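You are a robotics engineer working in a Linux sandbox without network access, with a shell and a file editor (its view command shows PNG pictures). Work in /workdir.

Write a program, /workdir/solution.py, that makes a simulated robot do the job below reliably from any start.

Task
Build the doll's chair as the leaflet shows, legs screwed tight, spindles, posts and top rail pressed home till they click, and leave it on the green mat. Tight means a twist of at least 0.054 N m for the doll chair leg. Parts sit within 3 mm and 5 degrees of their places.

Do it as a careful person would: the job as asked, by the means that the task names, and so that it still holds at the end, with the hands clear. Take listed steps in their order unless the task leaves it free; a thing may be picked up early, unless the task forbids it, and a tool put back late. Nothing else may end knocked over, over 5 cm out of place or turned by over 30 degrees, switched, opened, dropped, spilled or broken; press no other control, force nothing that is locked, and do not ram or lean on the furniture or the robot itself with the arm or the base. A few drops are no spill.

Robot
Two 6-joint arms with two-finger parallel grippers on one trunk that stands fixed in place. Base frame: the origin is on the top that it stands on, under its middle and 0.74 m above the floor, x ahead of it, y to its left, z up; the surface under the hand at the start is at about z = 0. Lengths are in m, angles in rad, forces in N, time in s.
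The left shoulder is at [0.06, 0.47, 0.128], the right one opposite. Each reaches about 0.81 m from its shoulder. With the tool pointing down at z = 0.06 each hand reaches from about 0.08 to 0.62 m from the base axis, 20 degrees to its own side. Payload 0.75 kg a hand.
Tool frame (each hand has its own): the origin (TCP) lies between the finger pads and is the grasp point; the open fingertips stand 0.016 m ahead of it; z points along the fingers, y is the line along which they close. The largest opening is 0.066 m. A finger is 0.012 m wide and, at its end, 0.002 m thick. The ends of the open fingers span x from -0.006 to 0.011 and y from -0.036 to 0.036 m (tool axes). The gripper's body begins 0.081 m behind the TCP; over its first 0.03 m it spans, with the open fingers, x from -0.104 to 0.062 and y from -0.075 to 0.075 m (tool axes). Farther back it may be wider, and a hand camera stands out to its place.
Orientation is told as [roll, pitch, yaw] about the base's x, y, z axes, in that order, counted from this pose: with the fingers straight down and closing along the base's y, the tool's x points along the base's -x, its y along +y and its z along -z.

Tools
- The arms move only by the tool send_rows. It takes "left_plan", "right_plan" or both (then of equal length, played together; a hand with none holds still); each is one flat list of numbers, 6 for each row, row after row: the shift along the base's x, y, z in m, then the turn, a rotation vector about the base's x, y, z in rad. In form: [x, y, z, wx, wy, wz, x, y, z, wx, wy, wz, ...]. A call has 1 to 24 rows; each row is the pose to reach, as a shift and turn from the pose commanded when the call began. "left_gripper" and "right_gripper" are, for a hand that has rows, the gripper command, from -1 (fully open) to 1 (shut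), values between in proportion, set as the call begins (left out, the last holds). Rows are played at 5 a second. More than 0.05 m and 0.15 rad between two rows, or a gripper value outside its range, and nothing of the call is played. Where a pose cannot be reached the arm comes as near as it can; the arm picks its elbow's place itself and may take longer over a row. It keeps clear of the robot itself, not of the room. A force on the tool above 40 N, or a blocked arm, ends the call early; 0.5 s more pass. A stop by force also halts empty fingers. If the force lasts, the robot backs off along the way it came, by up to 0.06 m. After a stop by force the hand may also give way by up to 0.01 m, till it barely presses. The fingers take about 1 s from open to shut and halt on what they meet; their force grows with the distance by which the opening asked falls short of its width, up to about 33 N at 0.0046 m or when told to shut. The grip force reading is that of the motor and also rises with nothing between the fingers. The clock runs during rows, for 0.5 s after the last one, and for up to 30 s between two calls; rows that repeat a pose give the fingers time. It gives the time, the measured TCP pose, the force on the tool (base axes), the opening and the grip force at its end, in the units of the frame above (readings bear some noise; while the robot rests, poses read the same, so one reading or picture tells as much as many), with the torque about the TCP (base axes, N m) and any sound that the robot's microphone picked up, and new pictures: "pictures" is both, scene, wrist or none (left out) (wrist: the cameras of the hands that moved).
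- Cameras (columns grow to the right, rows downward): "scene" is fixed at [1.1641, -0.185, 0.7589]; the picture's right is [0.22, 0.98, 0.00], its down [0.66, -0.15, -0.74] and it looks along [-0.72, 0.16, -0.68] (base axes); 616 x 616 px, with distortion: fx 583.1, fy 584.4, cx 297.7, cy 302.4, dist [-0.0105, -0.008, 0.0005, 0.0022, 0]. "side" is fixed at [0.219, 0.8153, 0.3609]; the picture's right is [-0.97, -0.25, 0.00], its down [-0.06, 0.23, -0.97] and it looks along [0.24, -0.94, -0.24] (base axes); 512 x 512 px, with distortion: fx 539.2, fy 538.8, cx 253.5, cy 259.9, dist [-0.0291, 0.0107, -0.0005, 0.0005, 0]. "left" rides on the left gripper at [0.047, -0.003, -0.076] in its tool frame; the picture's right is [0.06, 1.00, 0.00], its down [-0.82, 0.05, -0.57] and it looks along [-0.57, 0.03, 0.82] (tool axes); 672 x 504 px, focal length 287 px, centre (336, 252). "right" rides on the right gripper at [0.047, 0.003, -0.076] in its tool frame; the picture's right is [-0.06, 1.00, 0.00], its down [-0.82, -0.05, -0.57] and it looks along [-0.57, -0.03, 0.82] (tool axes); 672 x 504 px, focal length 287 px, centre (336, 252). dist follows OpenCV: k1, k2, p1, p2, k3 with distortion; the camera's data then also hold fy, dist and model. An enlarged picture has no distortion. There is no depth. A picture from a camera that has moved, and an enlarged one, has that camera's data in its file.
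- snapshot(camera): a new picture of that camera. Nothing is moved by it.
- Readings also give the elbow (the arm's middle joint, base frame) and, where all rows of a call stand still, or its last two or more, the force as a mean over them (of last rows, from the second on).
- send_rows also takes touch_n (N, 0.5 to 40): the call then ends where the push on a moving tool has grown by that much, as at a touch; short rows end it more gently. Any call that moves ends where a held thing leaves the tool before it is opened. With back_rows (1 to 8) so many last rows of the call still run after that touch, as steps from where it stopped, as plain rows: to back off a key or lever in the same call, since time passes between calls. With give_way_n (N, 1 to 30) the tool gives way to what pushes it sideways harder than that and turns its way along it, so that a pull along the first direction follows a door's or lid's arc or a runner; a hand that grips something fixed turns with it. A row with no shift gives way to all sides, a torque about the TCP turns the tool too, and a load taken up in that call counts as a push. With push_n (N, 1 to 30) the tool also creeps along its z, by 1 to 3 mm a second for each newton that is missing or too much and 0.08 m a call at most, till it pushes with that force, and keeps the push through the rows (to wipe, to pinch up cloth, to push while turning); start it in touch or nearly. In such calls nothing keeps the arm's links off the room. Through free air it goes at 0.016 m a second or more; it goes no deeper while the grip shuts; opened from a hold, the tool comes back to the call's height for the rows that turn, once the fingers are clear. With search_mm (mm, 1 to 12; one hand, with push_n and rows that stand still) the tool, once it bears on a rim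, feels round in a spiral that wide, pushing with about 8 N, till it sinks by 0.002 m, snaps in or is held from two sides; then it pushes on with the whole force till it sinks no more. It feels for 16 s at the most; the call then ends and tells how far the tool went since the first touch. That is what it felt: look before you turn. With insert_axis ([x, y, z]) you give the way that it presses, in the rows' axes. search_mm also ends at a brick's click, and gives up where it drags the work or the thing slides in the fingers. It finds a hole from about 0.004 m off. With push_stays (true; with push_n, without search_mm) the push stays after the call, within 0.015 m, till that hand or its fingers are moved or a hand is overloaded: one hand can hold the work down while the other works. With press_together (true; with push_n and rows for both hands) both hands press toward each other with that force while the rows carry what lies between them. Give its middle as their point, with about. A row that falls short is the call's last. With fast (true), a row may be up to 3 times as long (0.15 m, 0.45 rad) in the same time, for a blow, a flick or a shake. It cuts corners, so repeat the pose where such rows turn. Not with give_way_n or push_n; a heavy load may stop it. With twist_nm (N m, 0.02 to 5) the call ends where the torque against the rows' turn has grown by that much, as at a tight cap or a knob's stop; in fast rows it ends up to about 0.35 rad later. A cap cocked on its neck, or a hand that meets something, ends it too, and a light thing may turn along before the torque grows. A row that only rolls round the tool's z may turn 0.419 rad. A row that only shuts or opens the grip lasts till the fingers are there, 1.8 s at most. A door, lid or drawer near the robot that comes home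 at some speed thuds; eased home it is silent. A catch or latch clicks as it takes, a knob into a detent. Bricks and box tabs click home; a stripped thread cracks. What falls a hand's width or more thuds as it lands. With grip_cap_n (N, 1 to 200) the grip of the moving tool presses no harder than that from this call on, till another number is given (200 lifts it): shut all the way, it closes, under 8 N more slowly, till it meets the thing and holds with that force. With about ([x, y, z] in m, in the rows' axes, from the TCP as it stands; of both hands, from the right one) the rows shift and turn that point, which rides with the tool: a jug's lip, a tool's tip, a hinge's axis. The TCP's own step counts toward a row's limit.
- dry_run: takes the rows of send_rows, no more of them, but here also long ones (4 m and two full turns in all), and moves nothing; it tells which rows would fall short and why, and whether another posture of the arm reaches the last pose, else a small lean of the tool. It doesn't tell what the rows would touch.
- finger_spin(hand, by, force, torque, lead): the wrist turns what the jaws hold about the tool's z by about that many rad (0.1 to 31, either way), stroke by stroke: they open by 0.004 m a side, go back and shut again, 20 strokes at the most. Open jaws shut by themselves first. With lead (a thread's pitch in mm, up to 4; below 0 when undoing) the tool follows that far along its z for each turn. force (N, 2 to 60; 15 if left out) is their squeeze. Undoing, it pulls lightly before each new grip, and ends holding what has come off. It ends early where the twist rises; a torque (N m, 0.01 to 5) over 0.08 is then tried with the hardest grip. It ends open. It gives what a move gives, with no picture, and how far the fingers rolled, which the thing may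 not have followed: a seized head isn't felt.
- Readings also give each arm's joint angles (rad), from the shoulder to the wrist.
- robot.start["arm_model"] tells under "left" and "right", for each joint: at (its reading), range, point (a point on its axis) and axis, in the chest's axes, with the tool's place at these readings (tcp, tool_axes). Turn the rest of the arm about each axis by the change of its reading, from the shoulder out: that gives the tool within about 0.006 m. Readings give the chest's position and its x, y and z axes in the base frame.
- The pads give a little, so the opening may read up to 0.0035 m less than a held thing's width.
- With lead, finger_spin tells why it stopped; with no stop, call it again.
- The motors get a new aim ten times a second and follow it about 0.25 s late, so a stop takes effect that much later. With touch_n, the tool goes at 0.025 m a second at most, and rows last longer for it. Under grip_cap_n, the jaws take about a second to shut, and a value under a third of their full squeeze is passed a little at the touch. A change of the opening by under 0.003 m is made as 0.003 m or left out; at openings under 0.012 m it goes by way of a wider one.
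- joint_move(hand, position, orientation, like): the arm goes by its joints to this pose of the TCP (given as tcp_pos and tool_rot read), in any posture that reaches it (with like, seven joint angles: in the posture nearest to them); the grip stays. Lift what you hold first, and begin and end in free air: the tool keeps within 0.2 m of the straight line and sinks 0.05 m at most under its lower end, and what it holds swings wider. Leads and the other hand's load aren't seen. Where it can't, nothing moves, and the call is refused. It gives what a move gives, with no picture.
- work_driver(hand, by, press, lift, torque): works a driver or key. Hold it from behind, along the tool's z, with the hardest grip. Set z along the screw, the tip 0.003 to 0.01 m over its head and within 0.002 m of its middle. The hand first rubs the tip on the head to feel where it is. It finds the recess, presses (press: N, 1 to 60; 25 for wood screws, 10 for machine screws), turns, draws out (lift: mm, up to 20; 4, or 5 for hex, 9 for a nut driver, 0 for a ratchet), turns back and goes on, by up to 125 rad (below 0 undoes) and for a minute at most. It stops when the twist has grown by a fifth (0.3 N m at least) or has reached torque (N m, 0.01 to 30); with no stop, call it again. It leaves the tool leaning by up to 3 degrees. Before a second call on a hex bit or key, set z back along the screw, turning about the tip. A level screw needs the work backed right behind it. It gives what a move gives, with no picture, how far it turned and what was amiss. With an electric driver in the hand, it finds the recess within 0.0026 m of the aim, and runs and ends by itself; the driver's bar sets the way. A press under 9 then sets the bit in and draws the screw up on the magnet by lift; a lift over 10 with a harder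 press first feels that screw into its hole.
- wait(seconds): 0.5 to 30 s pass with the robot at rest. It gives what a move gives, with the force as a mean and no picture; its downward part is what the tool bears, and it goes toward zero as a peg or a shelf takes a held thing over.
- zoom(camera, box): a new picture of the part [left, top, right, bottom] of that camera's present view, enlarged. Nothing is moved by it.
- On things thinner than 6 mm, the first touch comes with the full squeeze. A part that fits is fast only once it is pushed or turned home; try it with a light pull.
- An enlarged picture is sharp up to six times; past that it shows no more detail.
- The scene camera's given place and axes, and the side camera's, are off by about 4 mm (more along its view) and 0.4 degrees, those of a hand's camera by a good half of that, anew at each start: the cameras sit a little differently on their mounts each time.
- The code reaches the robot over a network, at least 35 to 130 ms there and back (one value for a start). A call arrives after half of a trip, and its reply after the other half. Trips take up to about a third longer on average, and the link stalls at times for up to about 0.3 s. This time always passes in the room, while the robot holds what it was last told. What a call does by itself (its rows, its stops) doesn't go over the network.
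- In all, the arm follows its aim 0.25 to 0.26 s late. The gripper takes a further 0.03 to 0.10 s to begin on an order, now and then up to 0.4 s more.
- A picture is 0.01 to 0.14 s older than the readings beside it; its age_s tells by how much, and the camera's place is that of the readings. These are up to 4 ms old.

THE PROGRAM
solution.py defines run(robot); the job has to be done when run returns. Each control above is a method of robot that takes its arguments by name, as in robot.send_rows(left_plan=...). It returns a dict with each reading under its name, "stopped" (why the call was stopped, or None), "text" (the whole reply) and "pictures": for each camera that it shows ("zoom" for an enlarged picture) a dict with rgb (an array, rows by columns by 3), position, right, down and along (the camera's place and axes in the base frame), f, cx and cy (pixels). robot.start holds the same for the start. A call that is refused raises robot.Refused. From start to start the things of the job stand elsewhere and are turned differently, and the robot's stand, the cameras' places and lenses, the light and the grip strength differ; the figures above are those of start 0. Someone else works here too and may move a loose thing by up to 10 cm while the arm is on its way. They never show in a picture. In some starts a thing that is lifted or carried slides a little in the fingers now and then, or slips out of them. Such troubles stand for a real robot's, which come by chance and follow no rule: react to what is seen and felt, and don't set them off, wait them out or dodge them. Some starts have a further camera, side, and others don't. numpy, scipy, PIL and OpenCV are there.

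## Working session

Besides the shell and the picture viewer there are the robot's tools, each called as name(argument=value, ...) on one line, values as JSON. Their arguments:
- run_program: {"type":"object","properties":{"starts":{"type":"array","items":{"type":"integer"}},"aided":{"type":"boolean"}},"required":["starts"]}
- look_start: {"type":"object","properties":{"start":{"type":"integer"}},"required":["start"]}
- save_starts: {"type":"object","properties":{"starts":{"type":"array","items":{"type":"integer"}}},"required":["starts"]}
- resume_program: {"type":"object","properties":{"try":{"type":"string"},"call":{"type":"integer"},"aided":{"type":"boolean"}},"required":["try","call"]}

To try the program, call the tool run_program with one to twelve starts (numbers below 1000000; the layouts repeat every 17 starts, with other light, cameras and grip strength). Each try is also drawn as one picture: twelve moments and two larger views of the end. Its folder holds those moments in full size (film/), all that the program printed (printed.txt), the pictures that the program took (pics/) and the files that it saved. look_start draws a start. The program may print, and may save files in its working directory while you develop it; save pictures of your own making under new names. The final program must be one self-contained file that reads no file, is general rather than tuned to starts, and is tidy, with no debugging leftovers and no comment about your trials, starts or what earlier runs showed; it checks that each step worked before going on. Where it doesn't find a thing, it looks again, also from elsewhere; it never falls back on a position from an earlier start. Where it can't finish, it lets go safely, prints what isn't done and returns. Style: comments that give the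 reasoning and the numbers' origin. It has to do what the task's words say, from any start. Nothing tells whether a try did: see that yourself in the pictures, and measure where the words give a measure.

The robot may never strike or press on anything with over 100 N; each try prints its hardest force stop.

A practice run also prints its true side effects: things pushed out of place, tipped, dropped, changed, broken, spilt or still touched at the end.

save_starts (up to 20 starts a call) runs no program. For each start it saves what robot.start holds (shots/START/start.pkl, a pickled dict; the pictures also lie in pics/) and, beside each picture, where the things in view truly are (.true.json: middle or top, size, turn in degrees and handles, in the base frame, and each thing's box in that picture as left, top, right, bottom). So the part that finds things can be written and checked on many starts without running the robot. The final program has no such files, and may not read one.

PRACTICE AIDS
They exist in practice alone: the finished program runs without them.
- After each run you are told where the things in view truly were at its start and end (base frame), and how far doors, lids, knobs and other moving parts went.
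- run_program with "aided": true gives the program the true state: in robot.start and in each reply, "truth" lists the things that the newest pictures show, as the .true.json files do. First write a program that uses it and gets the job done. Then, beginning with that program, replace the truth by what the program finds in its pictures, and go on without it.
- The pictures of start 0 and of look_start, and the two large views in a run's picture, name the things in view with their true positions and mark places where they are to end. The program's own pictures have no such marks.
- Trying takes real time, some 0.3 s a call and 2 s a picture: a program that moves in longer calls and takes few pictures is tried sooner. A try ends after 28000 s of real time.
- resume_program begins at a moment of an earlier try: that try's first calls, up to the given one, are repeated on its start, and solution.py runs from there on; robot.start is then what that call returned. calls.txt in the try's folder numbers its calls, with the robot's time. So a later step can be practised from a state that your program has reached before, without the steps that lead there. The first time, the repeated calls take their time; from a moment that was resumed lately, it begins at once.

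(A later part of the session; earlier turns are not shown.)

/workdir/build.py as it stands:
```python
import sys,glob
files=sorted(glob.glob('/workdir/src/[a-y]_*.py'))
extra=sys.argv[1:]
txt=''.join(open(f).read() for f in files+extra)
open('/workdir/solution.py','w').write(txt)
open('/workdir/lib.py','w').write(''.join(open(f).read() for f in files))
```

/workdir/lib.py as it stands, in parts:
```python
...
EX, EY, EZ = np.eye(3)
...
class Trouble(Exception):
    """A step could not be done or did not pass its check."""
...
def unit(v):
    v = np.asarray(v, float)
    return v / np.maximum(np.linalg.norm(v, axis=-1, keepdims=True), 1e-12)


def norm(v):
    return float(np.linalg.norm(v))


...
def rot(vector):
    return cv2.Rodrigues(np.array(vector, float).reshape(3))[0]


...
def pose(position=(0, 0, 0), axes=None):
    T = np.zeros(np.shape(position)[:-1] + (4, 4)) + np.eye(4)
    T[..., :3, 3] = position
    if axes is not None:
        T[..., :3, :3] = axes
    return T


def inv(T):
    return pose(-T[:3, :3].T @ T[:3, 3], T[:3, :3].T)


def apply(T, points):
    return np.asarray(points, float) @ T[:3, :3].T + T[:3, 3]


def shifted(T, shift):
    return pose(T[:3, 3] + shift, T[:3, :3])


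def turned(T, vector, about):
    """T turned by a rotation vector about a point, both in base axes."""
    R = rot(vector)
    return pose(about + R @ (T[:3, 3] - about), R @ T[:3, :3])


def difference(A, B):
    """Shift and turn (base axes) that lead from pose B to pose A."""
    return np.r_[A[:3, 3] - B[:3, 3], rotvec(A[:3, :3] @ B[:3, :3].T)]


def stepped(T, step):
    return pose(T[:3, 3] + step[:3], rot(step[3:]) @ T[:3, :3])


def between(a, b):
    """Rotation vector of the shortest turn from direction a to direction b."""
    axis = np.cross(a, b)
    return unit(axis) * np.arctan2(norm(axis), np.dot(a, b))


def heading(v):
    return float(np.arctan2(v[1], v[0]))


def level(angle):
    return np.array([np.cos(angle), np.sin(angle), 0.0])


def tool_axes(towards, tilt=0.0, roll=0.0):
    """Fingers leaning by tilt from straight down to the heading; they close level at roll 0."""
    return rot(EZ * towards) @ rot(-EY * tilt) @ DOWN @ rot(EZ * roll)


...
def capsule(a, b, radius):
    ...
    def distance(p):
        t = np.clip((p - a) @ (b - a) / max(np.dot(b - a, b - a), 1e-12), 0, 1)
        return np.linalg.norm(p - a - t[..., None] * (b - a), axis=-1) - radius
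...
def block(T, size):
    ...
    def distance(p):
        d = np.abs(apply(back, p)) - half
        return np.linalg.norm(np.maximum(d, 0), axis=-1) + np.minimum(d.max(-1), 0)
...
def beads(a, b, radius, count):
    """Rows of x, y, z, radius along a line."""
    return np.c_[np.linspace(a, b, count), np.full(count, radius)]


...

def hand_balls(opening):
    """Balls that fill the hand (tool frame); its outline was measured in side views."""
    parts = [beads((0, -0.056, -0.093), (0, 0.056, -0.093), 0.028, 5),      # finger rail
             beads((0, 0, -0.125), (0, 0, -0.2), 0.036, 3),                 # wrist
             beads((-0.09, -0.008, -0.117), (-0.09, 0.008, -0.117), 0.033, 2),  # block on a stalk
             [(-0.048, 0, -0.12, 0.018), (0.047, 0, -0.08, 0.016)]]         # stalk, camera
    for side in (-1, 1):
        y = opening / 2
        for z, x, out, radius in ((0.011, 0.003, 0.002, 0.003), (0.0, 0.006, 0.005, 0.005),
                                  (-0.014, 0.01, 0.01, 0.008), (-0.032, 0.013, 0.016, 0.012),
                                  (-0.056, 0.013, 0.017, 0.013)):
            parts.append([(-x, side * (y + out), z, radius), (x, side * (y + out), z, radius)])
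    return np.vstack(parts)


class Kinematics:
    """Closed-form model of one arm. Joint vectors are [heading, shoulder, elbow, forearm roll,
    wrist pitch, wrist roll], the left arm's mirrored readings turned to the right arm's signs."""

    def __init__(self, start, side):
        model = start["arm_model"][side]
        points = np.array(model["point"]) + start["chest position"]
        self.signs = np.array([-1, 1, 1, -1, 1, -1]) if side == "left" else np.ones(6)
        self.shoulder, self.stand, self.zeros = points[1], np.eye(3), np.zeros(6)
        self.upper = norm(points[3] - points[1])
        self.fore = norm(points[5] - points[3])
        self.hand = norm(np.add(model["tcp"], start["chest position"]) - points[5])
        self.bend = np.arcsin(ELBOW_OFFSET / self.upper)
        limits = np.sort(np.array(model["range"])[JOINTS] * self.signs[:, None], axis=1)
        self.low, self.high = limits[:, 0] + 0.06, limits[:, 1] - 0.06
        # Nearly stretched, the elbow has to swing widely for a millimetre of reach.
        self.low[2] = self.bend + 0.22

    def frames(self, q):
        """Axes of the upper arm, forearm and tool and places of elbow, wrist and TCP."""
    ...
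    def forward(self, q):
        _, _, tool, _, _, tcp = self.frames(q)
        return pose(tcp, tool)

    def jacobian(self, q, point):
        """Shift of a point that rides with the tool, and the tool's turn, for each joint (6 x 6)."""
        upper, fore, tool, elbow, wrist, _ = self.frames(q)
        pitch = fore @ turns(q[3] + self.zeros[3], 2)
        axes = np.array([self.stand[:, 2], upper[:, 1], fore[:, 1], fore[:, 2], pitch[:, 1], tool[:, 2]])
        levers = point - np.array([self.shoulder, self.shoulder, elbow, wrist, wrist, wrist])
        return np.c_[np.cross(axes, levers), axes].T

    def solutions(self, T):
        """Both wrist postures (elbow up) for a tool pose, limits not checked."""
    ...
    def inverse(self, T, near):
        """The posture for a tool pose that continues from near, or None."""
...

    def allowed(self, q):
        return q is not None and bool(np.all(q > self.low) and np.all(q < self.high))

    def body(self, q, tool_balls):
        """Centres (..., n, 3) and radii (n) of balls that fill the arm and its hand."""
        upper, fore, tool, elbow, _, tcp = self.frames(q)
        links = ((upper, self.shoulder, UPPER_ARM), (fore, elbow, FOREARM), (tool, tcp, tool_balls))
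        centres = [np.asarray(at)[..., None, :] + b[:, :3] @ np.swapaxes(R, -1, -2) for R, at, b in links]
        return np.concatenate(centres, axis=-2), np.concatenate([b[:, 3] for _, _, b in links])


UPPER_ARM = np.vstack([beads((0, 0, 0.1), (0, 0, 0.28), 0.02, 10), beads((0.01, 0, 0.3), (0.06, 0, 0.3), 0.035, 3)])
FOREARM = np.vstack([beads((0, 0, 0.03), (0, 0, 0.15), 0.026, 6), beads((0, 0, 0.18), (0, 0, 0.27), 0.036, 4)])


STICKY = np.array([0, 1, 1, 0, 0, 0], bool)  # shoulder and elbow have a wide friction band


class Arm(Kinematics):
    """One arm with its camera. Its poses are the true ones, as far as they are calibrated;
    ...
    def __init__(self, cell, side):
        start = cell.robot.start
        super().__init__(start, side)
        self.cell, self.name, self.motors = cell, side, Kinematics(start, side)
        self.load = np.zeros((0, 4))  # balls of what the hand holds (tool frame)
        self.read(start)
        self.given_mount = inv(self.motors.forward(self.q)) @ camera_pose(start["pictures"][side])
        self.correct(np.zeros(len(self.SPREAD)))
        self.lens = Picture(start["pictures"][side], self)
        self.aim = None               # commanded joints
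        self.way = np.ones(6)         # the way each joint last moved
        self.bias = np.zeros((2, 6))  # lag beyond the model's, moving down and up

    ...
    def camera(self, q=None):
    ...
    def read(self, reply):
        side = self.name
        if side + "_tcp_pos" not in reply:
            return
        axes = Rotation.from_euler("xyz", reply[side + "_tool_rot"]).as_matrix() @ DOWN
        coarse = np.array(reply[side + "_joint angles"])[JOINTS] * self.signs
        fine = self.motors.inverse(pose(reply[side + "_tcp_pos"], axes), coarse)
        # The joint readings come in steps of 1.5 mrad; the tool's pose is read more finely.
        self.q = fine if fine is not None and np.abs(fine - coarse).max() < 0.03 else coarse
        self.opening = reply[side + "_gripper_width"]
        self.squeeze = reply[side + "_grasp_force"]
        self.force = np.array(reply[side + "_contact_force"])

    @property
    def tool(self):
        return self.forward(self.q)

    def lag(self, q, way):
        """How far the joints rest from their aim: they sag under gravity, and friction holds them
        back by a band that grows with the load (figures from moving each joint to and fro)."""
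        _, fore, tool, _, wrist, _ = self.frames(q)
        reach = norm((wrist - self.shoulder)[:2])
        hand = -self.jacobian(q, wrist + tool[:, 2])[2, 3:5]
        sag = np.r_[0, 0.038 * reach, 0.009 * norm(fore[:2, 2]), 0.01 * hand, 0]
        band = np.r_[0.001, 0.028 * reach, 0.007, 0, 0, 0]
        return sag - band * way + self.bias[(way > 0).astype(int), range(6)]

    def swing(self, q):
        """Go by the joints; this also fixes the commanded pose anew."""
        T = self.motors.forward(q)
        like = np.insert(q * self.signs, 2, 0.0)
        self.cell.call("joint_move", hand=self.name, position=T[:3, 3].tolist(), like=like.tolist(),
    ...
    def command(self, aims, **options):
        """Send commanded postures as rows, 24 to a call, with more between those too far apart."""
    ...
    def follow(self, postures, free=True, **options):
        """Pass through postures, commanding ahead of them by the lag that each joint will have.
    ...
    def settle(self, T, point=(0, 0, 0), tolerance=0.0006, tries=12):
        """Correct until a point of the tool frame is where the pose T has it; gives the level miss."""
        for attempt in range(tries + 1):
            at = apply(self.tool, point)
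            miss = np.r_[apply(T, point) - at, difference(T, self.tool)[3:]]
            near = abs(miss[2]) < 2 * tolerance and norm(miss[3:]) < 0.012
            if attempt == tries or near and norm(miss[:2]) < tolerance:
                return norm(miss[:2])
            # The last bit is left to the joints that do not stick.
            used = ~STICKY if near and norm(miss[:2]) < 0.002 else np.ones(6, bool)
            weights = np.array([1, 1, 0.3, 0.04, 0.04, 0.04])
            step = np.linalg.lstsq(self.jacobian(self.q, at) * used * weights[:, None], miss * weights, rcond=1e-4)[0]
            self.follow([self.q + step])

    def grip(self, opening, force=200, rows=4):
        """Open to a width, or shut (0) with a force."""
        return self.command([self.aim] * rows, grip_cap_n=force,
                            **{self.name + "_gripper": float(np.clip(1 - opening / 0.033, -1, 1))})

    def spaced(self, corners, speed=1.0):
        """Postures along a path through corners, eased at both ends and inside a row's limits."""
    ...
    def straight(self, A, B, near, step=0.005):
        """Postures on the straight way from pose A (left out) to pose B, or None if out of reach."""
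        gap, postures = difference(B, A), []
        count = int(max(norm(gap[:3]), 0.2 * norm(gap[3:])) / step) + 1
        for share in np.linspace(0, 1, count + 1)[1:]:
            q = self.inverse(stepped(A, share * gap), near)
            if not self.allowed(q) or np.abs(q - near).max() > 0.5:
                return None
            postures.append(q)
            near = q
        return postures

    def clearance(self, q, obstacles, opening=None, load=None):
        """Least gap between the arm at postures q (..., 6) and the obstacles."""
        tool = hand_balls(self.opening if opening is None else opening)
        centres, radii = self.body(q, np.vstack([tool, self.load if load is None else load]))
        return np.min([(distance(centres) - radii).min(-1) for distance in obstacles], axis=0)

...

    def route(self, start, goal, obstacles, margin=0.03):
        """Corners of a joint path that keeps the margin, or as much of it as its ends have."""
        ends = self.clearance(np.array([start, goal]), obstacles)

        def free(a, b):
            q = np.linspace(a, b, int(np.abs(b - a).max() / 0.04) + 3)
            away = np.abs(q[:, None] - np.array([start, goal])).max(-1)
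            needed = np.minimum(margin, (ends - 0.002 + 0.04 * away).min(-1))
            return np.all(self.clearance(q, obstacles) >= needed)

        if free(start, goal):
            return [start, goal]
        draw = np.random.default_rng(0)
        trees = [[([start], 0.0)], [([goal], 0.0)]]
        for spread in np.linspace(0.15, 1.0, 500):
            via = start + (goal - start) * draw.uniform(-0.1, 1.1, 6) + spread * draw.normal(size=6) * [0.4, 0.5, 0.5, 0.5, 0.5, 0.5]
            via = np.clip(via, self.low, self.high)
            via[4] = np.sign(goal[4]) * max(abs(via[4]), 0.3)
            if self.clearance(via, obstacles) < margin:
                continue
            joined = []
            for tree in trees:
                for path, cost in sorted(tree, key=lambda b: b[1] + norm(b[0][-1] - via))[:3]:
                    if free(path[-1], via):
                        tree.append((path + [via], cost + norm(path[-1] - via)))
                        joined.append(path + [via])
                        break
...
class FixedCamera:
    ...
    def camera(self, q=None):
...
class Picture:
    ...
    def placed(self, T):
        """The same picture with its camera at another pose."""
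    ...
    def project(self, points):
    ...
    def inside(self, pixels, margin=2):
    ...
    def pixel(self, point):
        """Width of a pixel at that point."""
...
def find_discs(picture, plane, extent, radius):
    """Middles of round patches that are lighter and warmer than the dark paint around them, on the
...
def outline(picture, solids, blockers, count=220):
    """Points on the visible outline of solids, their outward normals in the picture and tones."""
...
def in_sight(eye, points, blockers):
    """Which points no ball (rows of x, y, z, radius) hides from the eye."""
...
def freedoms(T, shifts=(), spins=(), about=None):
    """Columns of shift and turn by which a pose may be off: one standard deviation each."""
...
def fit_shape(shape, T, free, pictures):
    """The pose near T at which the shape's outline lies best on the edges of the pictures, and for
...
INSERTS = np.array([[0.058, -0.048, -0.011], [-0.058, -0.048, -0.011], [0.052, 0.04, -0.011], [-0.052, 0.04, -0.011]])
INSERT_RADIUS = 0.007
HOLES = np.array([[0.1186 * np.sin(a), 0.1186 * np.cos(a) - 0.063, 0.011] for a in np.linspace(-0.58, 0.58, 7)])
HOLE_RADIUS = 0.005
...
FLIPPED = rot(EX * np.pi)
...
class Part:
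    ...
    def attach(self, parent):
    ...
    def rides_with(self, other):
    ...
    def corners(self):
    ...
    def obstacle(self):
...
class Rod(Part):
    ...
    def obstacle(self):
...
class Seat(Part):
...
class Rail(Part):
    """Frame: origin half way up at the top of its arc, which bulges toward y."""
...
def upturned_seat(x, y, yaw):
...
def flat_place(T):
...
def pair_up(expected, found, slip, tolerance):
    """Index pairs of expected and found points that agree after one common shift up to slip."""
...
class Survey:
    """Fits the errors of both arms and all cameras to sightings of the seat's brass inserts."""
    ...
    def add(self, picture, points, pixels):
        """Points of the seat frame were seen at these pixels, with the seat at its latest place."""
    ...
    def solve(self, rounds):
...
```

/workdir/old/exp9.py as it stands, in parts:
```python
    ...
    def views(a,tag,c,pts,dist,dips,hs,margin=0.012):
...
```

View /workdir/view/a.png

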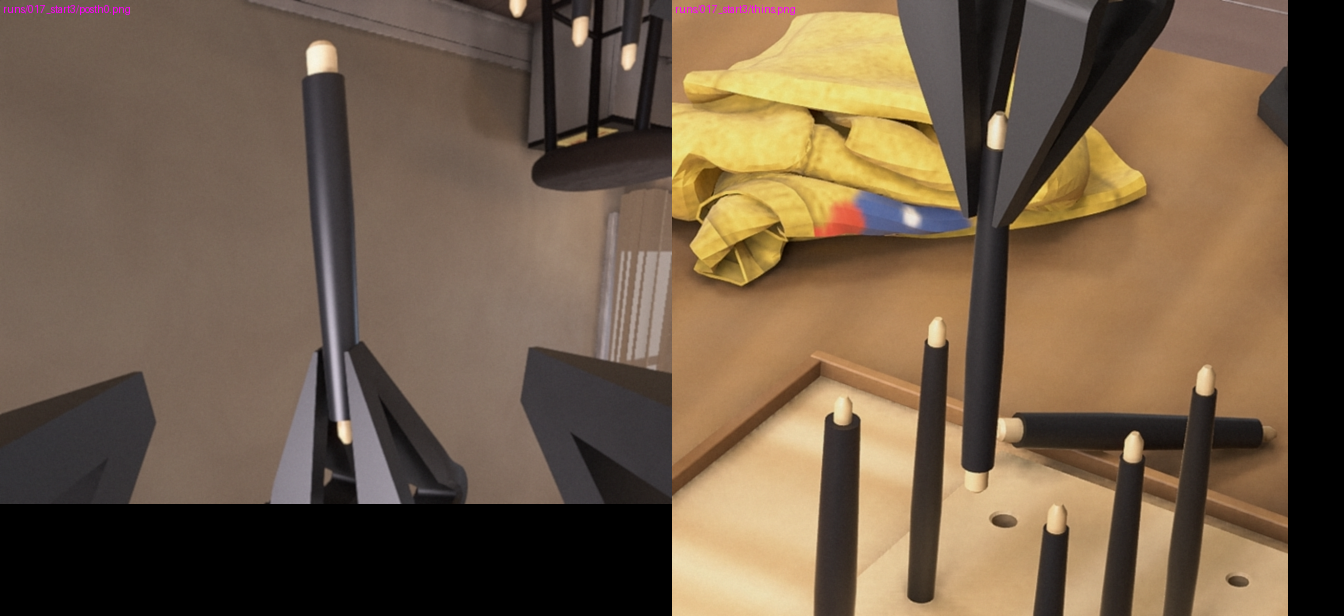

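```bash
cd /workdir && python3 - <<'EOF'
p='/workdir/src/b_arm.py'; s=open(p).read()
a=s.index('def hand_balls'); b=s.index('class Kinematics')
s=s[:a]+'''# Balls that fill the links and the hand, each in its own frame; the outlines are from side views.
UPPER_ARM = np.vstack([beads((0, 0, 0.1), (0, 0, 0.28), 0.02, 10), beads((0.01, 0, 0.3), (0.06, 0, 0.3), 0.035, 3)])
FOREARM = np.vstack([beads((0, 0, 0.03), (0, 0, 0.15), 0.026, 6), beads((0, 0, 0.18), (0, 0, 0.27), 0.036, 4)])
PALM = np.vstack([beads((0, -0.056, -0.093), (0, 0.056, -0.093), 0.028, 5),          # finger rail
                  beads((0, 0, -0.125), (0, 0, -0.2), 0.036, 3),                     # wrist
                  beads((-0.09, -0.008, -0.117), (-0.09, 0.008, -0.117), 0.033, 2),  # block on a stalk
                  [(-0.048, 0, -0.12, 0.018), (0.047, 0, -0.08, 0.016)]])            # stalk, camera
FINGERTIP = 0.016


def finger_balls(opening):
    sections = ((0.011, 0.003, 0.002, 0.003), (0.0, 0.006, 0.005, 0.005), (-0.014, 0.01, 0.01, 0.008),
                (-0.032, 0.013, 0.016, 0.012), (-0.056, 0.013, 0.017, 0.013))
    return np.array([(i * x, j * (opening / 2 + out), z, radius)
                     for z, x, out, radius in sections for i in (-1, 1) for j in (-1, 1)])


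@functools.cache
def finger_skin(opening):
    """Points on the two wedges, close enough together that no rod passes between them."""
    points = []
    for back in np.arange(0, 0.07, 0.005):
        half, thick = min(0.006 + 0.34 * back, 0.025), min(0.002 + 0.49 * back, 0.027)
        across, out = (np.linspace(0, 1, int(size / 0.006) + 2) for size in (2 * half, thick))
        rim = [(u, v) for u in across for v in out if u in (0, 1) or v in (0, 1)]
        points += [(half * (2 * u - 1), j * (opening / 2 + thick * v), FINGERTIP - back) for u, v in rim for j in (-1, 1)]
    return np.array(points)


'''+s[b:]
s=s[:s.index('\n\nUPPER_ARM = np.vstack',s.index('def body'))]
s=s.replace('''        self.low[2] = self.bend + 0.22
''','''        self.low[2] = self.bend + 0.22
        self.low[4] = 0.2  # a straight wrist is singular
''')
s=s.replace('''    def allowed(self, q):
        return q is not None and bool(np.all(q > self.low) and np.all(q < self.high))
''','''    def room(self, q):
        """How far the joints are from their limits."""
        return min(np.min(q - self.low), np.min(self.high - q))

    def posture(self, T):
        """The working posture (wrist bent down) for a tool pose, or None."""
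        found = self.solutions(T)
        return found[0] if found and self.room(found[0]) > 0 else None
''')
open(p,'w').write(s)

p='/workdir/src/c_move.py'; s=open(p).read()
s=s.replace("        self.load = np.zeros((0, 4))  # balls of what the hand holds (tool frame)\n","")
s=s.replace('''    @property
    def tool(self):
        return self.forward(self.q)
''','''    @property
    def T(self):
        return self.forward(self.q)

    @property
    def hand_balls(self):
        """Balls of the hand and of what it holds (tool frame)."""
        back = inv(self.T)
        load = [part.balls(back @ part.T) for part in self.cell.parts if part.rides_with(self)]
        return np.vstack([PALM, finger_balls(self.opening)] + load)
''')
s=s.replace('self.tool','self.T')
s=s.replace('''        self.force = np.array(reply[side + "_contact_force"])
''','''        self.force = np.array(reply[side + "_contact_force"])
        self.twist = float(np.dot(reply[side + "_wrist_torque"], axes[:, 2]))
''')
a=s.index('    def clearance'); b=s.index('    def route')
s=s[:a]+'''    def glide(self, T, step=0.005, **options):
        """Go straight to a tool pose, by that step a row."""
        postures = self.straight(self.T, T, self.q, step)
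        if postures is None:
            raise Trouble(f"the {self.name} arm cannot reach that far")
        return self.follow(postures, **options)

    def clearance(self, q, obstacles, hand):
        """Least gap between the obstacles and the arm at postures q (..., 6), with those hand balls."""
        centres, radii = self.body(q, hand)
        return np.min([(distance(centres) - radii).min(-1) for distance in obstacles], axis=0)

    def balls(self, q=None):
        return np.column_stack(self.body(self.q if q is None else q, self.hand_balls))

    def rate(self, poses, obstacles, opening):
        """How well the arm can take tool poses in turn: 1 with ample room, 0 or less if not at all."""
        postures = []
        for T in poses:
            postures.append(self.posture(T))
            if postures[-1] is None or np.abs(postures[-1] - postures[max(len(postures) - 2, 0)]).max() > 1:
                return -9.0
        gap = self.clearance(np.array(postures), obstacles, PALM).min() / 0.03
        if gap > 0:
            skin = np.vstack([apply(T, finger_skin(opening)) for T in poses])
            gap = min(gap, min(distance(skin).min() for distance in obstacles) / 0.008, 1)
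        return gap * (0.5 + 0.5 * min(min(self.room(q) for q in postures) / 0.4, 1))

'''+s[b:]
s=s.replace('''        ends = self.clearance(np.array([start, goal]), obstacles)
''','''        hand = self.hand_balls
        ends = self.clearance(np.array([start, goal]), obstacles, hand)
''').replace('self.clearance(q, obstacles) >= needed','self.clearance(q, obstacles, hand) >= needed').replace('self.clearance(via, obstacles) <','self.clearance(via, obstacles, hand) <')
s=s.replace("            via[4] = np.sign(goal[4]) * max(abs(via[4]), 0.3)\n","")
s=s.replace('''            if not self.allowed(q) or np.abs(q - near).max() > 0.5:''','''            if q is None or self.room(q) < -0.05 or np.abs(q - near).max() > 0.5:''')
s=s.replace('''    def grip(self, opening, force=200, rows=4):
        """Open to a width, or shut (0) with a force."""
        return self.command([self.aim] * rows, grip_cap_n=force,
                            **{self.name + "_gripper": float(np.clip(1 - opening / 0.033, -1, 1))})
''','''    def jaws(self, opening, force=200):
        """Options of a move that opens the fingers to a width, or shuts them (0) with a force."""
        return {self.name + "_gripper": float(np.clip(1 - opening / 0.033, -1, 1)), "grip_cap_n": force}

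    def grip(self, opening, force=200, rows=4):
        return self.command([self.aim] * rows, **self.jaws(opening, force))

    def lean(self, point, force):
        """Change of the aim at which the springy joints push with a force at a point."""
        return self.jacobian(self.q, point)[:3].T @ force / STIFFNESS

    def roll(self, angle, **options):
        """Turn the wrist's last joint alone, which may go 0.419 rad a row."""
        count, axis = int(abs(angle) / 0.41) + 1, self.motors.forward(self.aim)[:3, 2]
        plan = np.concatenate([np.r_[0, 0, 0, axis * angle * (i + 1) / count] for i in range(count)])
        reply = self.cell.call("send_rows", **{self.name + "_plan": plan.tolist()}, **options)
        self.aim = np.r_[self.aim[:5], self.q[5] if reply["stopped"] else self.aim[5] + angle]
        return reply
''')
s=s.replace('''STICKY = np.array([0, 1, 1, 0, 0, 0], bool)  # shoulder and elbow have a wide friction band
''','''STICKY = np.array([0, 1, 1, 0, 0, 0], bool)  # shoulder and elbow have a wide friction band
STIFFNESS = np.array([150, 300, 300, 55, 55, 10])  # N m / rad, from pressing on the table
''')
open(p,'w').write(s)
EOF
cat > src/i_cell.py <<'EOF'


# ---------------------------------------------------------------- the work cell

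PARKED = np.array([0, -0.3, 1.7, 0, 1.2, 0])


class Cell:
    """The arms, the cameras and what is known about the things on the table."""

    def __init__(self, robot):
        self.robot, self.parts, self.fixtures = robot, [], []
        self.left, self.right = Arm(self, "left"), Arm(self, "right")
        self.scene = FixedCamera(robot.start, "scene")
        self.survey = Survey([self.left, self.right, self.scene])
        self.draw = np.random.default_rng(1)
        self.seat = self.mat = None

    def call(self, name, **arguments):
        reply = getattr(self.robot, name)(**arguments)
        self.left.read(reply)
        self.right.read(reply)
        return reply

    def other(self, arm):
        return self.left if arm is self.right else self.right

    def things(self, arm, but=()):
        """What the arm must keep off, apart from the other arm."""
        return self.fixtures + [part.obstacle() for part in self.parts if not part.rides_with(arm) and part not in but]

    def obstacles(self, arm, but=()):
        return self.things(arm, but) + [balls(self.other(arm).balls())]

    def blockers(self, but=()):
        """Balls of all that may hide the parts named from a camera."""
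        arms = [np.column_stack(arm.body(arm.q, np.vstack([PALM, finger_balls(arm.opening)]))) for arm in (self.left, self.right)]
        return np.vstack(arms + [part.balls() for part in self.parts if part not in but])

    def look(self, owner, points=None, margin=0.01):
        """A new picture, enlarged on the points if there are any."""
        if points is None:
            return Picture(self.call("snapshot", camera=owner.name)["pictures"][owner.name], owner)
        view, points = owner.lens.placed(owner.camera()), np.reshape(points, (-1, 3))
        pixels = view.project(points)
        low, high = np.clip([pixels.min(0), pixels.max(0)], 0, view.size)
        share = np.max((high - low + 2 * margin / abs(view.pixel(points.mean(0)))) / view.size)
        span = view.size * np.clip(share, 1 / 6, 0.95)  # sharp up to six times
        corner = np.clip((low + high - span) / 2, 0, view.size - span)
        box = [int(round(v)) for v in (*corner, *(corner + span))]
        return Picture(self.call("zoom", camera=owner.name, box=box)["pictures"]["zoom"], owner)

    def travel(self, arm, q, margin=0.03, **options):
        reply = arm.follow(arm.spaced(arm.route(arm.q, q, self.obstacles(arm), margin)), **options)
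        if reply["stopped"]:
            raise Trouble(f"the {arm.name} arm was stopped on its way: {reply['stopped']}")

    def park(self, arm):
        self.travel(arm, PARKED)

    def viewpoints(self, arm, points, ranges, dips, count, obstacles):
        """Random free postures whose camera has the points in its picture, clear of its own fingers,
        from a range of distances and of angles below the level."""
        middle, hand, found = points.mean(0), arm.hand_balls, []
        fingers = finger_balls(arm.opening) + [0, 0, 0, 0.003]
        for _ in range(60 * count):
            axes = tool_axes(heading(middle - arm.shoulder) + self.draw.uniform(-1.2, 1.2),
                             self.draw.uniform(max(1.1 - dips[1], 0), 1.7 - dips[0]), self.draw.uniform(-3, 3))
            sight = axes @ unit([self.draw.uniform(-0.6, -0.15), self.draw.uniform(-0.25, 0.25), 1])
            T = pose(middle - sight * self.draw.uniform(*ranges) - axes @ arm.mount[:3, 3], axes)
            q = arm.posture(T) if dips[0] < np.arcsin(-sight[2]) < dips[1] else None
            if q is None or q[4] < 0.35 or abs(q[3]) > 1.6:
                continue
            view = arm.lens.placed(T @ arm.mount)
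            if (view.inside(view.project(points), 20).all() and in_sight(arm.mount[:3, 3], apply(inv(T), points), fingers).all()
                    and arm.clearance(q, obstacles, hand) > 0.04):
                found.append(q)
                if len(found) == count:
                    break
        return found

    def calibrate(self, arm, count=10):
        """Look at the inserts from postures that differ as much as they can."""
        choice = self.viewpoints(arm, apply(self.seat.T, INSERTS), (0.2, 0.36), (0.55, 1.6), 80, self.obstacles(arm))
        chosen = [min(choice, key=lambda q: abs(q[5]) + abs(q[3]))]
        while len(chosen) < count:
            chosen.append(max(choice, key=lambda q: min(norm((q - c) * [3, 3, 2, 1.5, 1.5, 0.5]) for c in chosen)))
        seen = 0
        for q in sorted(chosen, key=lambda q: q[5]):
            self.travel(arm, q, 0.04)
            inserts = apply(self.seat.T, INSERTS)
            picture = self.look(arm, inserts, 0.025 if seen else 0.05)
            found = find_discs(picture, pose(inserts.mean(0)), 0.14, INSERT_RADIUS)
            mine, theirs = pair_up(inserts, found, 0.045, 0.015)
            if len(mine) >= 3:
                seen += 1
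                self.survey.add(picture, INSERTS[mine], picture.project(found[theirs]))
                if seen in (1, 3):
                    self.survey.solve(6)
                    self.seat.T = upturned_seat(*self.survey.places[-1])
        self.survey.solve(20)
        self.seat.T = upturned_seat(*self.survey.places[-1])
        return seen

    def watch(self, arm, points, but, busy):
        """Bring the arm's camera to where it sees the points past everything, the other arm being in
        the posture busy. Best is a near view at a right angle to the scene camera's."""
        worker, middle = self.other(arm), points.mean(0)
        obstacles = self.things(arm) + [balls(worker.balls(busy)), balls(worker.balls())]
        blockers = np.vstack([np.column_stack(worker.body(busy, np.vstack([PALM, finger_balls(0.02)])))]
                             + [part.balls() for part in self.parts if part not in but]) + [0, 0, 0, 0.003]
        across = unit(middle - self.scene.camera()[:3, 3])

        def worth(q):
            eye = arm.camera(q)[:3, 3]
            return (3 * in_sight(eye, points, blockers).mean() - abs(unit(middle - eye) @ across)
                    - 2 * norm(middle - eye) - 0.12 * norm(q - arm.q))

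        choice = self.viewpoints(arm, points, (0.2, 0.36), (0.2, 0.9), 40, obstacles)
        if not choice:
            raise Trouble(f"the {arm.name} camera finds no view")
        self.travel(arm, max(choice, key=worth))

    def fit(self, parts, free, pictures):
        """Move the first of the parts, with those that ride on it, to where the pictures show them."""
        back, blockers = inv(parts[0].T), self.blockers(parts)
        shape = [(apply(back @ part.T, corners), tone) for part in parts for corners, tone in part.shape]
        for picture in pictures:
            picture.blockers = blockers
        return fit_shape(shape, parts[0].T, free, pictures)

    @property
    def work(self):
        """The seat and all that has been fitted to it."""
        return [self.seat] + [part for part in self.parts if part.parent is self.seat]

    def place_work(self, pictures, spread=0.004):
        """Find the work's place on the table anew by its outline, and finer by its open holes."""
        seat = self.seat
        T, quality = self.fit(self.work, freedoms(seat.T, [EX * spread, EY * spread], [EZ * 10 * spread]), pictures)
        self.note("work", mm(difference(T, seat.T)), quality.round(2))
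        if quality.max() < 0.3:
            return False
        marks, radius = (HOLES, HOLE_RADIUS) if T[2, 2] > 0 else (INSERTS, INSERT_RADIUS)
        marks, slopes, misses = apply(T, marks), [np.eye(3) * [0.2, 0.2, 0.02]], [np.zeros(3)]
        for picture in pictures:
            weight = 1 / np.hypot(1, picture.pixel(marks[0]) / 0.0004)
            for disc in find_discs(picture, pose(marks.mean(0)), 0.1, radius):
                mark = min(marks, key=lambda m: norm(m - disc))
                if norm(mark - disc) < 0.003:
                    slopes.append(weight * np.c_[np.eye(2), np.cross(EZ, mark - T[:3, 3])[:2]])
                    misses.append(weight * (disc - mark)[:2])
        x, y, yaw = np.linalg.lstsq(np.vstack(slopes), np.concatenate(misses), rcond=None)[0]
        self.note("discs", len(slopes) - 1, mm([x, y, yaw]))
        seat.T = stepped(T, np.array([x, y, 0, 0, 0, yaw]))
        return True

    def place_held(self, arm, part, pictures, spread=1.0):
        """Find how a part sits in the fingers: it can slide along the pads and swing about their normal."""
        x, y, z = arm.T[:3, :3].T * spread
        T, quality = self.fit([part], freedoms(part.T, [x * 0.003, y * 0.001 / spread, z * 0.003],
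                                              [x * 0.015, y * 0.06, z * 0.015], arm.T[:3, 3]), pictures)
        self.note("held", mm(difference(T, part.T)), quality.round(2))
        if np.sort(quality)[-2] < 0.3:
            return False
        part.T = T
        return True
EOF
cat > src/j_skills.py <<'EOF'


# ---------------------------------------------------------------- handling

BACK = pose([0, 0, -0.05])  # a grip is approached and left along the fingers
HOVER = 0.035


def spin(angle):
    return pose(axes=rot(EZ * angle))


def rod_grip(height, tilt, depth=0.0):
    """Tool pose in a rod's frame; the rod passes at that height, depth ahead of the TCP."""
    axes = tool_axes(0, tilt)
    return pose(EZ * height - axes[:, 2] * depth, axes)


class Hands(Cell):
    """Skills that need one arm to work and the other to watch or hold."""

    def best_spin(self, arm, T, grip, obstacles, opening, angles):
        """Rating and tool pose of the best turn of a grip about the z axis of a part at T."""
        def rating(G):
            return arm.rate([G @ BACK, G, shifted(G, EZ * HOVER)], obstacles, opening)
        options = [T @ spin(angle) @ grip for angle in angles]
        ratings = [rating(G) for G in options]
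        return max(ratings), options[int(np.argmax(ratings))]

    def plan_grip(self, arm, part, goal, grips, angles):
        """The tool pose in which to take a part so that it can be put at the goal. Earlier grips
        are the better ones."""
        obstacles, best = self.things(arm, [part]), (0.0, None)
        for rank, grip in enumerate(grips):
            if best[0] >= 1 - 0.08 * rank:
                break
            pick, G = self.best_spin(arm, part.T, grip, obstacles, part.width + 0.02, angles)
            if pick > 0:
                place, _ = self.best_spin(arm, goal, grip, obstacles, part.width + 0.004, angles)
                best = max(best, (min(pick, place) * (1 - 0.08 * rank), G), key=lambda b: b[0])
                self.note("grip", rank, round(pick, 2), round(place, 2))
        return best[1]

    def pick(self, arm, part, G, force):
        """Take a part in the tool pose G, after a last look from close by."""
        grip = inv(part.T) @ G
        self.travel(arm, arm.posture(G @ BACK), **arm.jaws(part.width + 0.02))
        pictures = [self.look(owner, part.corners(), 0.025) for owner in (arm, self.scene)]
        T, quality = self.fit([part], freedoms(part.T, [EX * 0.006, EY * 0.006, EZ * 0.001], [EX * 0.005, EY * 0.005]), pictures)
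        self.note("pick", mm(difference(T, part.T)), quality.round(2))
        self.keep("pick", pictures, [part], T)
        if quality[0] < 0.3:
            raise Trouble(f"the {part.name} is not where it was")
        part.T = T
        arm.glide(T @ grip, 0.008)
        arm.settle(T @ grip, tolerance=0.001, tries=4)
        arm.grip(0, force, 6)
        self.note("opening", arm.opening)
        if abs(arm.opening - part.width) > 0.004:
            raise Trouble(f"the fingers missed the {part.name}")
        part.attach(arm)
        arm.glide(shifted(arm.T, EZ * HOVER), 0.006)

    def carried_to(self, arm, part, T):
        """The tool pose that puts a held rod at T with the least turn."""
        now = part.T
        G = turned(arm.T, between(now[:3, 2], T[:3, 2]), now[:3, 3])
        return shifted(G, T[:3, 3] - now[:3, 3])

    def offer(self, arm, part, mouth, angles):
        """Hold a part over its place (mouth: its pose in the seat's frame as it first touches) and
        measure both with the scene camera and the other hand's."""
        helper, T = self.other(arm), self.seat.T @ mouth
        rating, G = self.best_spin(arm, T, inv(part.local), self.things(arm), part.width + 0.004, angles)
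        if rating <= 0:
            raise Trouble(f"no room to fit the {part.name}")
        q = arm.posture(shifted(G, EZ * HOVER))
        points = T[:3, 3] + np.outer([0, HOVER, HOVER + 0.03, HOVER + 0.06, HOVER + 0.09], EZ)
        self.watch(helper, points, [part, self.seat], q)
        self.travel(arm, q)
        arm.settle(shifted(G, EZ * HOVER), tolerance=0.002, tries=2)
        self.inspect(arm, part)

    def inspect(self, arm, part):
        both = np.vstack([part.corners(), self.seat.corners()])
        pictures = [self.look(owner, both) for owner in (self.scene, self.other(arm))]
        if not self.place_work(pictures):
            raise Trouble("the seat is not where it was")
        pictures.append(self.look(arm, part.corners()))
        found = any(self.place_held(arm, part, pictures, spread) for spread in (1, 4))
        self.keep("inspect", pictures, [part] + self.work)
        if not found:
            raise Trouble(f"the {part.name} is not in the fingers")

    def enter(self, arm, rod, mouth, depth):
        """Lower a held rod until its tip has sunk that far into its hole."""
        for _ in range(3):
            T = self.seat.T @ mouth
            G, tip = self.carried_to(arm, rod, T), rod.local[:3, 3]
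            arm.glide(shifted(G, EZ * 0.008))
            arm.settle(shifted(G, EZ * 0.008), tip, 0.001, 3)
            miss = arm.settle(shifted(G, EZ * 0.003), tip)
            arm.glide(shifted(G, -EZ * (depth + 0.003)), 0.002, free=False)
            sunk = T[2, 3] - rod.T[2, 3]
            self.note("enter", mm([miss, sunk]), mm(rod.T[:3, 3] - T[:3, 3]))
            if sunk > 0.55 * depth:
                return
            arm.glide(shifted(G, EZ * 0.02))
            self.inspect(arm, rod)
        raise Trouble(f"the {rod.name} does not go into its hole")

    def release(self, arm, part, play):
        """Open the fingers by some play and draw them off."""
        arm.grip(arm.opening + play)
        arm.glide(arm.T @ BACK, 0.007)

    def hold_down(self, arm, spots, busy, force):
        """Press the seat to the table with the fingertips, at the best of some spots on it, keeping
        clear of the balls busy."""
        obstacles, options = self.things(arm, [self.seat]) + [balls(busy)], []
        for spot, merit in spots:
            for tilt in (0.4, 0.7, 1.0):
                for aside in np.linspace(-0.9, 0.9, 7):
                    axes = tool_axes(heading(spot - arm.shoulder) + aside, tilt)
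                    G = pose(spot - axes @ [0.008, 0, FINGERTIP], axes)  # that corner of a tip is the lowest
                    options.append((arm.rate([shifted(G, EZ * 0.03), G], obstacles, 0.014) * merit * (1 - 0.1 * abs(aside)), spot, G))
        rating, spot, G = max(options, key=lambda option: option[0])
        self.note("hold", round(rating, 2), mm(spot))
        if rating <= 0:
            raise Trouble("no room to hold the seat")
        self.travel(arm, arm.posture(shifted(G, EZ * 0.03)), 0.02, **arm.jaws(0.014))
        arm.glide(shifted(G, EZ * 0.008))
        arm.settle(shifted(G, EZ * 0.004), tolerance=0.002, tries=3)
        arm.glide(G, 0.002, free=False)
        arm.command([arm.aim + share * arm.lean(spot, -EZ * force) for share in (0.3, 0.6, 1)])
        self.note("held down", mm(difference(arm.T, G)[:3]))
        if arm.T[2, 3] < G[2, 3] - 0.005:
            raise Trouble("the fingertips missed the seat")

    def let_up(self, arm):
        arm.glide(shifted(arm.T, EZ * 0.03), 0.008)
EOF
cat > src/k_job.py <<'EOF'


# ---------------------------------------------------------------- the job

ROUND = np.radians(np.arange(0, 360, 10))
LEG_GRIP = 0.112  # above the stud's tip


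def leg_place(insert, depth):
    """Pose of a leg in the seat's frame with its stud that deep in an insert."""
    return pose(insert + EZ * depth, FLIPPED)


class Job(Hands):

    def over_leg(self, arm, T):
        """Posture for a grip from straight above on a leg at T, the wrist's roll at 0, or None."""
        return arm.posture(pose(apply(T, EZ * LEG_GRIP), tool_axes(heading(T[:3, 3] - arm.shoulder))))

    def fit_leg(self, leg, insert):
        arm = self.right
        mouth = leg_place(insert, 0)
        G = self.plan_grip(arm, leg, self.seat.T @ mouth, [rod_grip(LEG_GRIP, tilt) for tilt in np.arange(0.2, 1.3, 0.15)], ROUND)
        if G is None:
            raise Trouble("no grip on the leg")
        self.pick(arm, leg, G, 25)
        self.offer(arm, leg, mouth, ROUND)
        self.enter(arm, leg, mouth, 0.004)
        leg.parent, leg.local = self.seat, leg_place(insert, 0.004)
        self.release(arm, leg, 0.016)

    def screw(self, leg, insert):
        arm, helper = self.right, self.left
        G = arm.forward(self.over_leg(arm, leg.T))
        self.travel(arm, arm.posture(shifted(G, EZ * 0.05)), 0.02, **arm.jaws(0.036))
        sweep = np.vstack([np.column_stack(arm.body(arm.posture(G @ spin(a)), arm.hand_balls)) for a in np.linspace(-2.9, 2.9, 14)])
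        spots = [(spot, min(norm(spot - leg.T[:3, 3]) / 0.1, 1)) for spot in apply(self.seat.T, THUMB_SPOTS)]
        self.hold_down(helper, spots, sweep, 8)
        pictures = [self.look(owner, self.seat.corners(), 0.03) for owner in (self.scene, arm)]
        self.place_work(pictures)
        self.keep("screw", pictures, self.work)
        G = arm.forward(self.over_leg(arm, leg.T))
        arm.glide(G, 0.008)
        arm.settle(G)
        for stroke in range(8):
            arm.roll(-2.8 - arm.aim[5])
            arm.grip(0, 13, 6)
            push = arm.lean(arm.T[:3, 3], -EZ * 3) if stroke == 0 else 0
            arm.command([arm.aim + push])
            reply = arm.roll(5.6, twist_nm=0.08)
            self.note("stroke", round(arm.q[5], 2), round(arm.twist, 2), arm.opening, reply["stopped"], mm(difference(arm.T, G)[:3]), self.true(leg))
            if reply["stopped"]:
                log = []
                for _ in range(12):
                    arm.roll(0.012)
                    log.append((round(arm.twist, 2), round((arm.aim[5] - arm.q[5]) * 1000), round(arm.q[5], 3)))
                self.note(log)
                break
            arm.grip(0.028, rows=2)
        leg.local = leg_place(insert, leg.shank)
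        self.let_up(helper)


THUMB_SPOTS = np.array([(x, y, -0.011) for x, y in ((0, -0.055), (0.028, -0.055), (-0.028, -0.055), (0, 0.055), (0.022, 0.055), (-0.022, 0.055),
                                                    (0.066, 0), (-0.066, 0), (0.066, -0.015), (-0.066, -0.015), (0, 0))])
EOF
cat > devtools.py <<'EOF'
import pickle, time, numpy as np
import lib
from lib import *
np.set_printoptions(legacy='1.25',suppress=True,linewidth=200)
class Rec:
    """robot wrapper that logs every call"""
    def __init__(s,robot,log=False):
        s.r=robot; s.start=robot.start; s.Refused=robot.Refused; s.log=log
        s.f=open('log.pkl','wb'); pickle.dump(('start',{},robot.start,0),s.f); s.n=0; s.truth=robot.start.get('truth'); s.t=robot.start['t']
    def __getattr__(s,name):
        def f(**k):
            t=time.time(); s.n+=1
            r=getattr(s.r,name)(**k)
            if r.get('truth'): s.truth=r['truth']
            s.t=r.get('t',s.t)
            x=[l for l in r['text'].split('\n') if l and not l.startswith(('left','right','chest','t:','stops so far','pic','zoom','truth'))]
            if x and name not in('zoom','snapshot'): print('   >>',s.n,name,x,file=LOG,flush=True)
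            pickle.dump((name,k,{a:b for a,b in r.items() if a!='pictures' or s.log},time.time()-t),s.f); s.f.flush()
            return r
        return f
class _Log:
    f=None
    def write(s,t):
        s.f=s.f or open('notes.txt','w'); s.f.write(t)
    def flush(s): s.f.flush()
LOG=_Log()
def readlog(d):
    import glob
    f=open(glob.glob(f'/workdir/runs/{d}/log.pkl')[0],'rb'); L=[]
    while True:
        try: L.append(pickle.load(f))
        except EOFError: return L
def truth_pose(t):
    R=rot(EZ*np.radians(t['yaw']))
    if t.get('tilt',0)>90: R=R@rot(EX*np.pi)
    return pose(t.get('centre',t.get('top')),R)
def leaflet_obst(c,yaw):
    T=pose([c[0],c[1],0],rot(EZ*np.radians(yaw)))  # front is -y
    a=np.arctan2(0.265,0.134)
    return [block(T@pose([0,-0.0965+0.067,0.1325],rot(EX*a)),[0.42,0.297,0.006]),block(T@pose([0,0,0.06]),[0.42,0.07,0.12])]
def truth_fixtures(truth):
    O=[lambda p:p[...,2]-0.005, capsule([0,0,0],[0,0,1.1],0.045)]
    for t in named(truth,'leaflet'): O+=leaflet_obst(t['centre'],t['yaw'])
    return O
def truth_parts(cell,truth):
    cell.truth0=truth; cell.fixtures=truth_fixtures(truth)
    cell.seat=Seat(truth_pose(named(truth,'seat')[0])); cell.parts=[cell.seat]; cell.mat=truth_pose(named(truth,'mat')[0])
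    for n,K in (('chair leg',Leg),('thin',Spindle),('post',Post)):
        cell.parts+=[K(pose(np.array(t['centre'])-EZ*K.length/2)) for t in named(truth,n)]
    cell.parts+=[Rail(truth_pose(t)@pose([0,0.0115,0])) for t in named(truth,'rail')]
def save_state(cell,name):
    r,f=cell.robot,cell.fixtures; cell.robot=cell.fixtures=None
    if len(cell.survey.sightings)>0 and name!='cal': cell.survey.sightings=[]
    pickle.dump(cell,open(name+'.pkl','wb')); cell.robot,cell.fixtures=r,f
    print('state',name,'after call',r.n,'t',r.t)
def load_state(path,robot):
    cell=pickle.load(open('/workdir/runs/'+path+'.pkl','rb')); cell.robot=robot; cell.fixtures=truth_fixtures(cell.truth0)
    cell.left.read(robot.start); cell.right.read(robot.start); return cell
def mm(v): return np.round(np.asarray(v)*1e3,1).tolist()
def named(T,n): return [t for t in T if n in t['name']]
def stash(p,name):
    p=copy.copy(p); p.rgb=p.rgb.astype(np.uint8); p.owner=None; p.__dict__.pop('shade',0); pickle.dump(p,open(name+'.pic','wb'))
def unstash(path):
    p=pickle.load(open('/workdir/runs/'+path+'.pic','rb')); p.rgb=p.rgb.astype(np.float32); p.blockers=getattr(p,'blockers',np.zeros((0,4))); return p
def overlay(p,shape,T,col=(255,0,255),im=None):
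    im=p.rgb[...,::-1].astype(np.uint8).copy() if im is None else im
    pts,_,_=outline(p,[(apply(T,c),t) for c,t in shape],p.blockers)
    for u in p.project(pts): cv2.circle(im,(int(round(u[0]*16)),int(round(u[1]*16))),16,col,-1,cv2.LINE_AA,4)
    return im
def row(ims):
    h=max(i.shape[0] for i in ims); return np.hstack([np.pad(i,((0,h-i.shape[0]),(0,0),(0,0))) for i in ims])
def _note(s,*a): print(f'[{s.robot.n} {s.robot.t:.0f}s]',*a,file=LOG,flush=True)
def _keep(s,tag,pictures,parts=(),T=None):
    ims=[]
    for p in pictures:
        im=p.rgb[...,::-1].astype(np.uint8).copy(); q=copy.copy(p); q.blockers=np.zeros((0,4))
        for k,part in enumerate(parts): overlay(q,part.shape,T if T is not None and k==0 else part.T,(255,0,255) if k==0 else (0,255,0),im)
        ims.append(im)
    cv2.imwrite(f'k{s.robot.n:04d}_{tag}.jpg',row(ims),[cv2.IMWRITE_JPEG_QUALITY,88])
def _true(s,part):
    """truth entry nearest to the part (needs an aided run)"""
    if not s.robot.truth: return None
    s.look(s.scene)
    key={'leg':'chair leg','spindle':'thin'}.get(part.name,part.name); c=part.corners(); c=(c.min(0)+c.max(0))/2
    t=min(named(s.robot.truth,key),key=lambda t:norm(t['centre']-c),default=None)
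    return t and (t['centre'],t['yaw'],t.get('tilt'),t['foot_top_z'])
Cell.note=_note; Cell.keep=_keep; Cell.true=_true; lib.mm=mm
def begin(robot):
    cell=Job(robot); truth_parts(cell,robot.start['truth']); cell.survey.places.append(flat_place(cell.seat.T))
    L,R=cell.left,cell.right
    for a in (L,R): a.swing(a.inverse(shifted(a.T,[0,0,0.02]),a.q))
    for a in (L,R): cell.park(a)
    ins=apply(cell.seat.T,INSERTS); p=cell.look(cell.scene,ins,0.03)
    f=find_discs(p,pose(ins.mean(0)),0.14,INSERT_RADIUS); i,j=pair_up(ins,f,0.03,0.01)
    cell.survey.add(p,INSERTS[i],p.project(f[j])); T0=cell.seat.T
    for a in (L,R):
        n=cell.calibrate(a); cell.note(a.name,n)
        if a is L: cell.park(a)
    cell.note('rms',[round(float(np.sqrt(np.mean(m**2))),1) for m in cell.survey.misses()],'seat',mm(flat_place(cell.seat.T)-flat_place(T0)))
    cell.survey.sightings=[]
    return cell
EOF
cat > e1.py <<'EOF'
import sys; sys.path.insert(0,'/workdir')
from devtools import *
def run(robot):
    robot=Rec(robot); cell=begin(robot); R=cell.right; save_state(cell,'cal')
    leg=min((p for p in cell.parts if p.name=='leg'),key=lambda p:norm(p.T[:3,3]-R.shoulder))
    ins=min(INSERTS,key=lambda i:norm(apply(cell.seat.T,i)-R.shoulder))
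    cell.fit_leg(leg,ins); cell.note(cell.true(leg)); save_state(cell,'in')
    cell.screw(leg,ins); cell.note(cell.true(leg),cell.true(cell.seat)); save_state(cell,'tight')
EOF
python3 build.py && cp e1.py solution.py && python3 -c "import devtools"
```

```text
(no output)
```

run_program(starts=[3], aided=true)

```text
start 3: the program ran to its end; ended at 248 s after 129 calls; force stops 0; side effects: doll leg3 is still touched; picture: runs/018_start3/film.png
truly, at the start (base frame, m): green mat top [0.435, -0.071, 0.005], turned -62.0 degrees; doll chair seat middle [0.435, -0.071, 0.016], turned -62.0 degrees; doll chair leg middle [0.753, -0.268, 0.074], turned 136.0 degrees; doll chair leg middle [0.688, -0.205, 0.074], turned 136.0 degrees; doll chair leg middle [0.701, -0.322, 0.074], turned 136.0 degrees; doll chair leg middle [0.636, -0.259, 0.074], turned 136.0 degrees; corner post middle [0.247, 0.079, 0.069], turned 128.0 degrees; thin spindle middle [0.328, 0.122, 0.069], turned 128.0 degrees; thin spindle middle [0.297, 0.162, 0.069], turned 128.0 degrees; thin spindle middle [0.211, 0.127, 0.069], turned 128.0 degrees; thin spindle middle [0.267, 0.202, 0.069], turned 128.0 degrees; thin spindle middle [0.236, 0.241, 0.069], turned 128.0 degrees; corner post middle [0.174, 0.175, 0.069], turned 128.0 degrees; top rail middle [0.579, -0.38, 0.021], turned 124.0 degrees; leaflet middle [0.165, -0.247, 0.133], turned 126.0 degrees; green mat middle [0.435, -0.071, 0.003], turned -62.0 degrees
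truly, at the end (base frame, m): green mat top [0.435, -0.071, 0.005], turned -62.0 degrees; doll chair seat middle [0.438, -0.071, 0.016], turned -62.0 degrees; doll chair leg middle [0.753, -0.268, 0.074], turned 136.0 degrees; doll chair leg middle [0.688, -0.205, 0.074], turned 136.0 degrees; doll chair leg middle [0.701, -0.322, 0.074], turned 136.0 degrees; doll chair leg middle [0.427, -0.136, 0.086], turned 78.0 degrees; corner post middle [0.247, 0.079, 0.069], turned 128.0 degrees; thin spindle middle [0.328, 0.122, 0.069], turned 128.0 degrees; thin spindle middle [0.297, 0.162, 0.069], turned 128.0 degrees; thin spindle middle [0.211, 0.127, 0.069], turned 128.0 degrees; thin spindle middle [0.267, 0.202, 0.069], turned 128.0 degrees; thin spindle middle [0.236, 0.241, 0.069], turned 128.0 degrees; corner post middle [0.174, 0.175, 0.069], turned 128.0 degrees; top rail middle [0.579, -0.38, 0.021], turned 124.0 degrees; green mat middle [0.435, -0.071, 0.003], turned -62.0 degrees; leaflet middle [0.165, -0.247, 0.133], turned 126.0 degrees
state cal after call 53 t 123.9
state in after call 79 t 168.5
state tight after call 129 t 247.8
```

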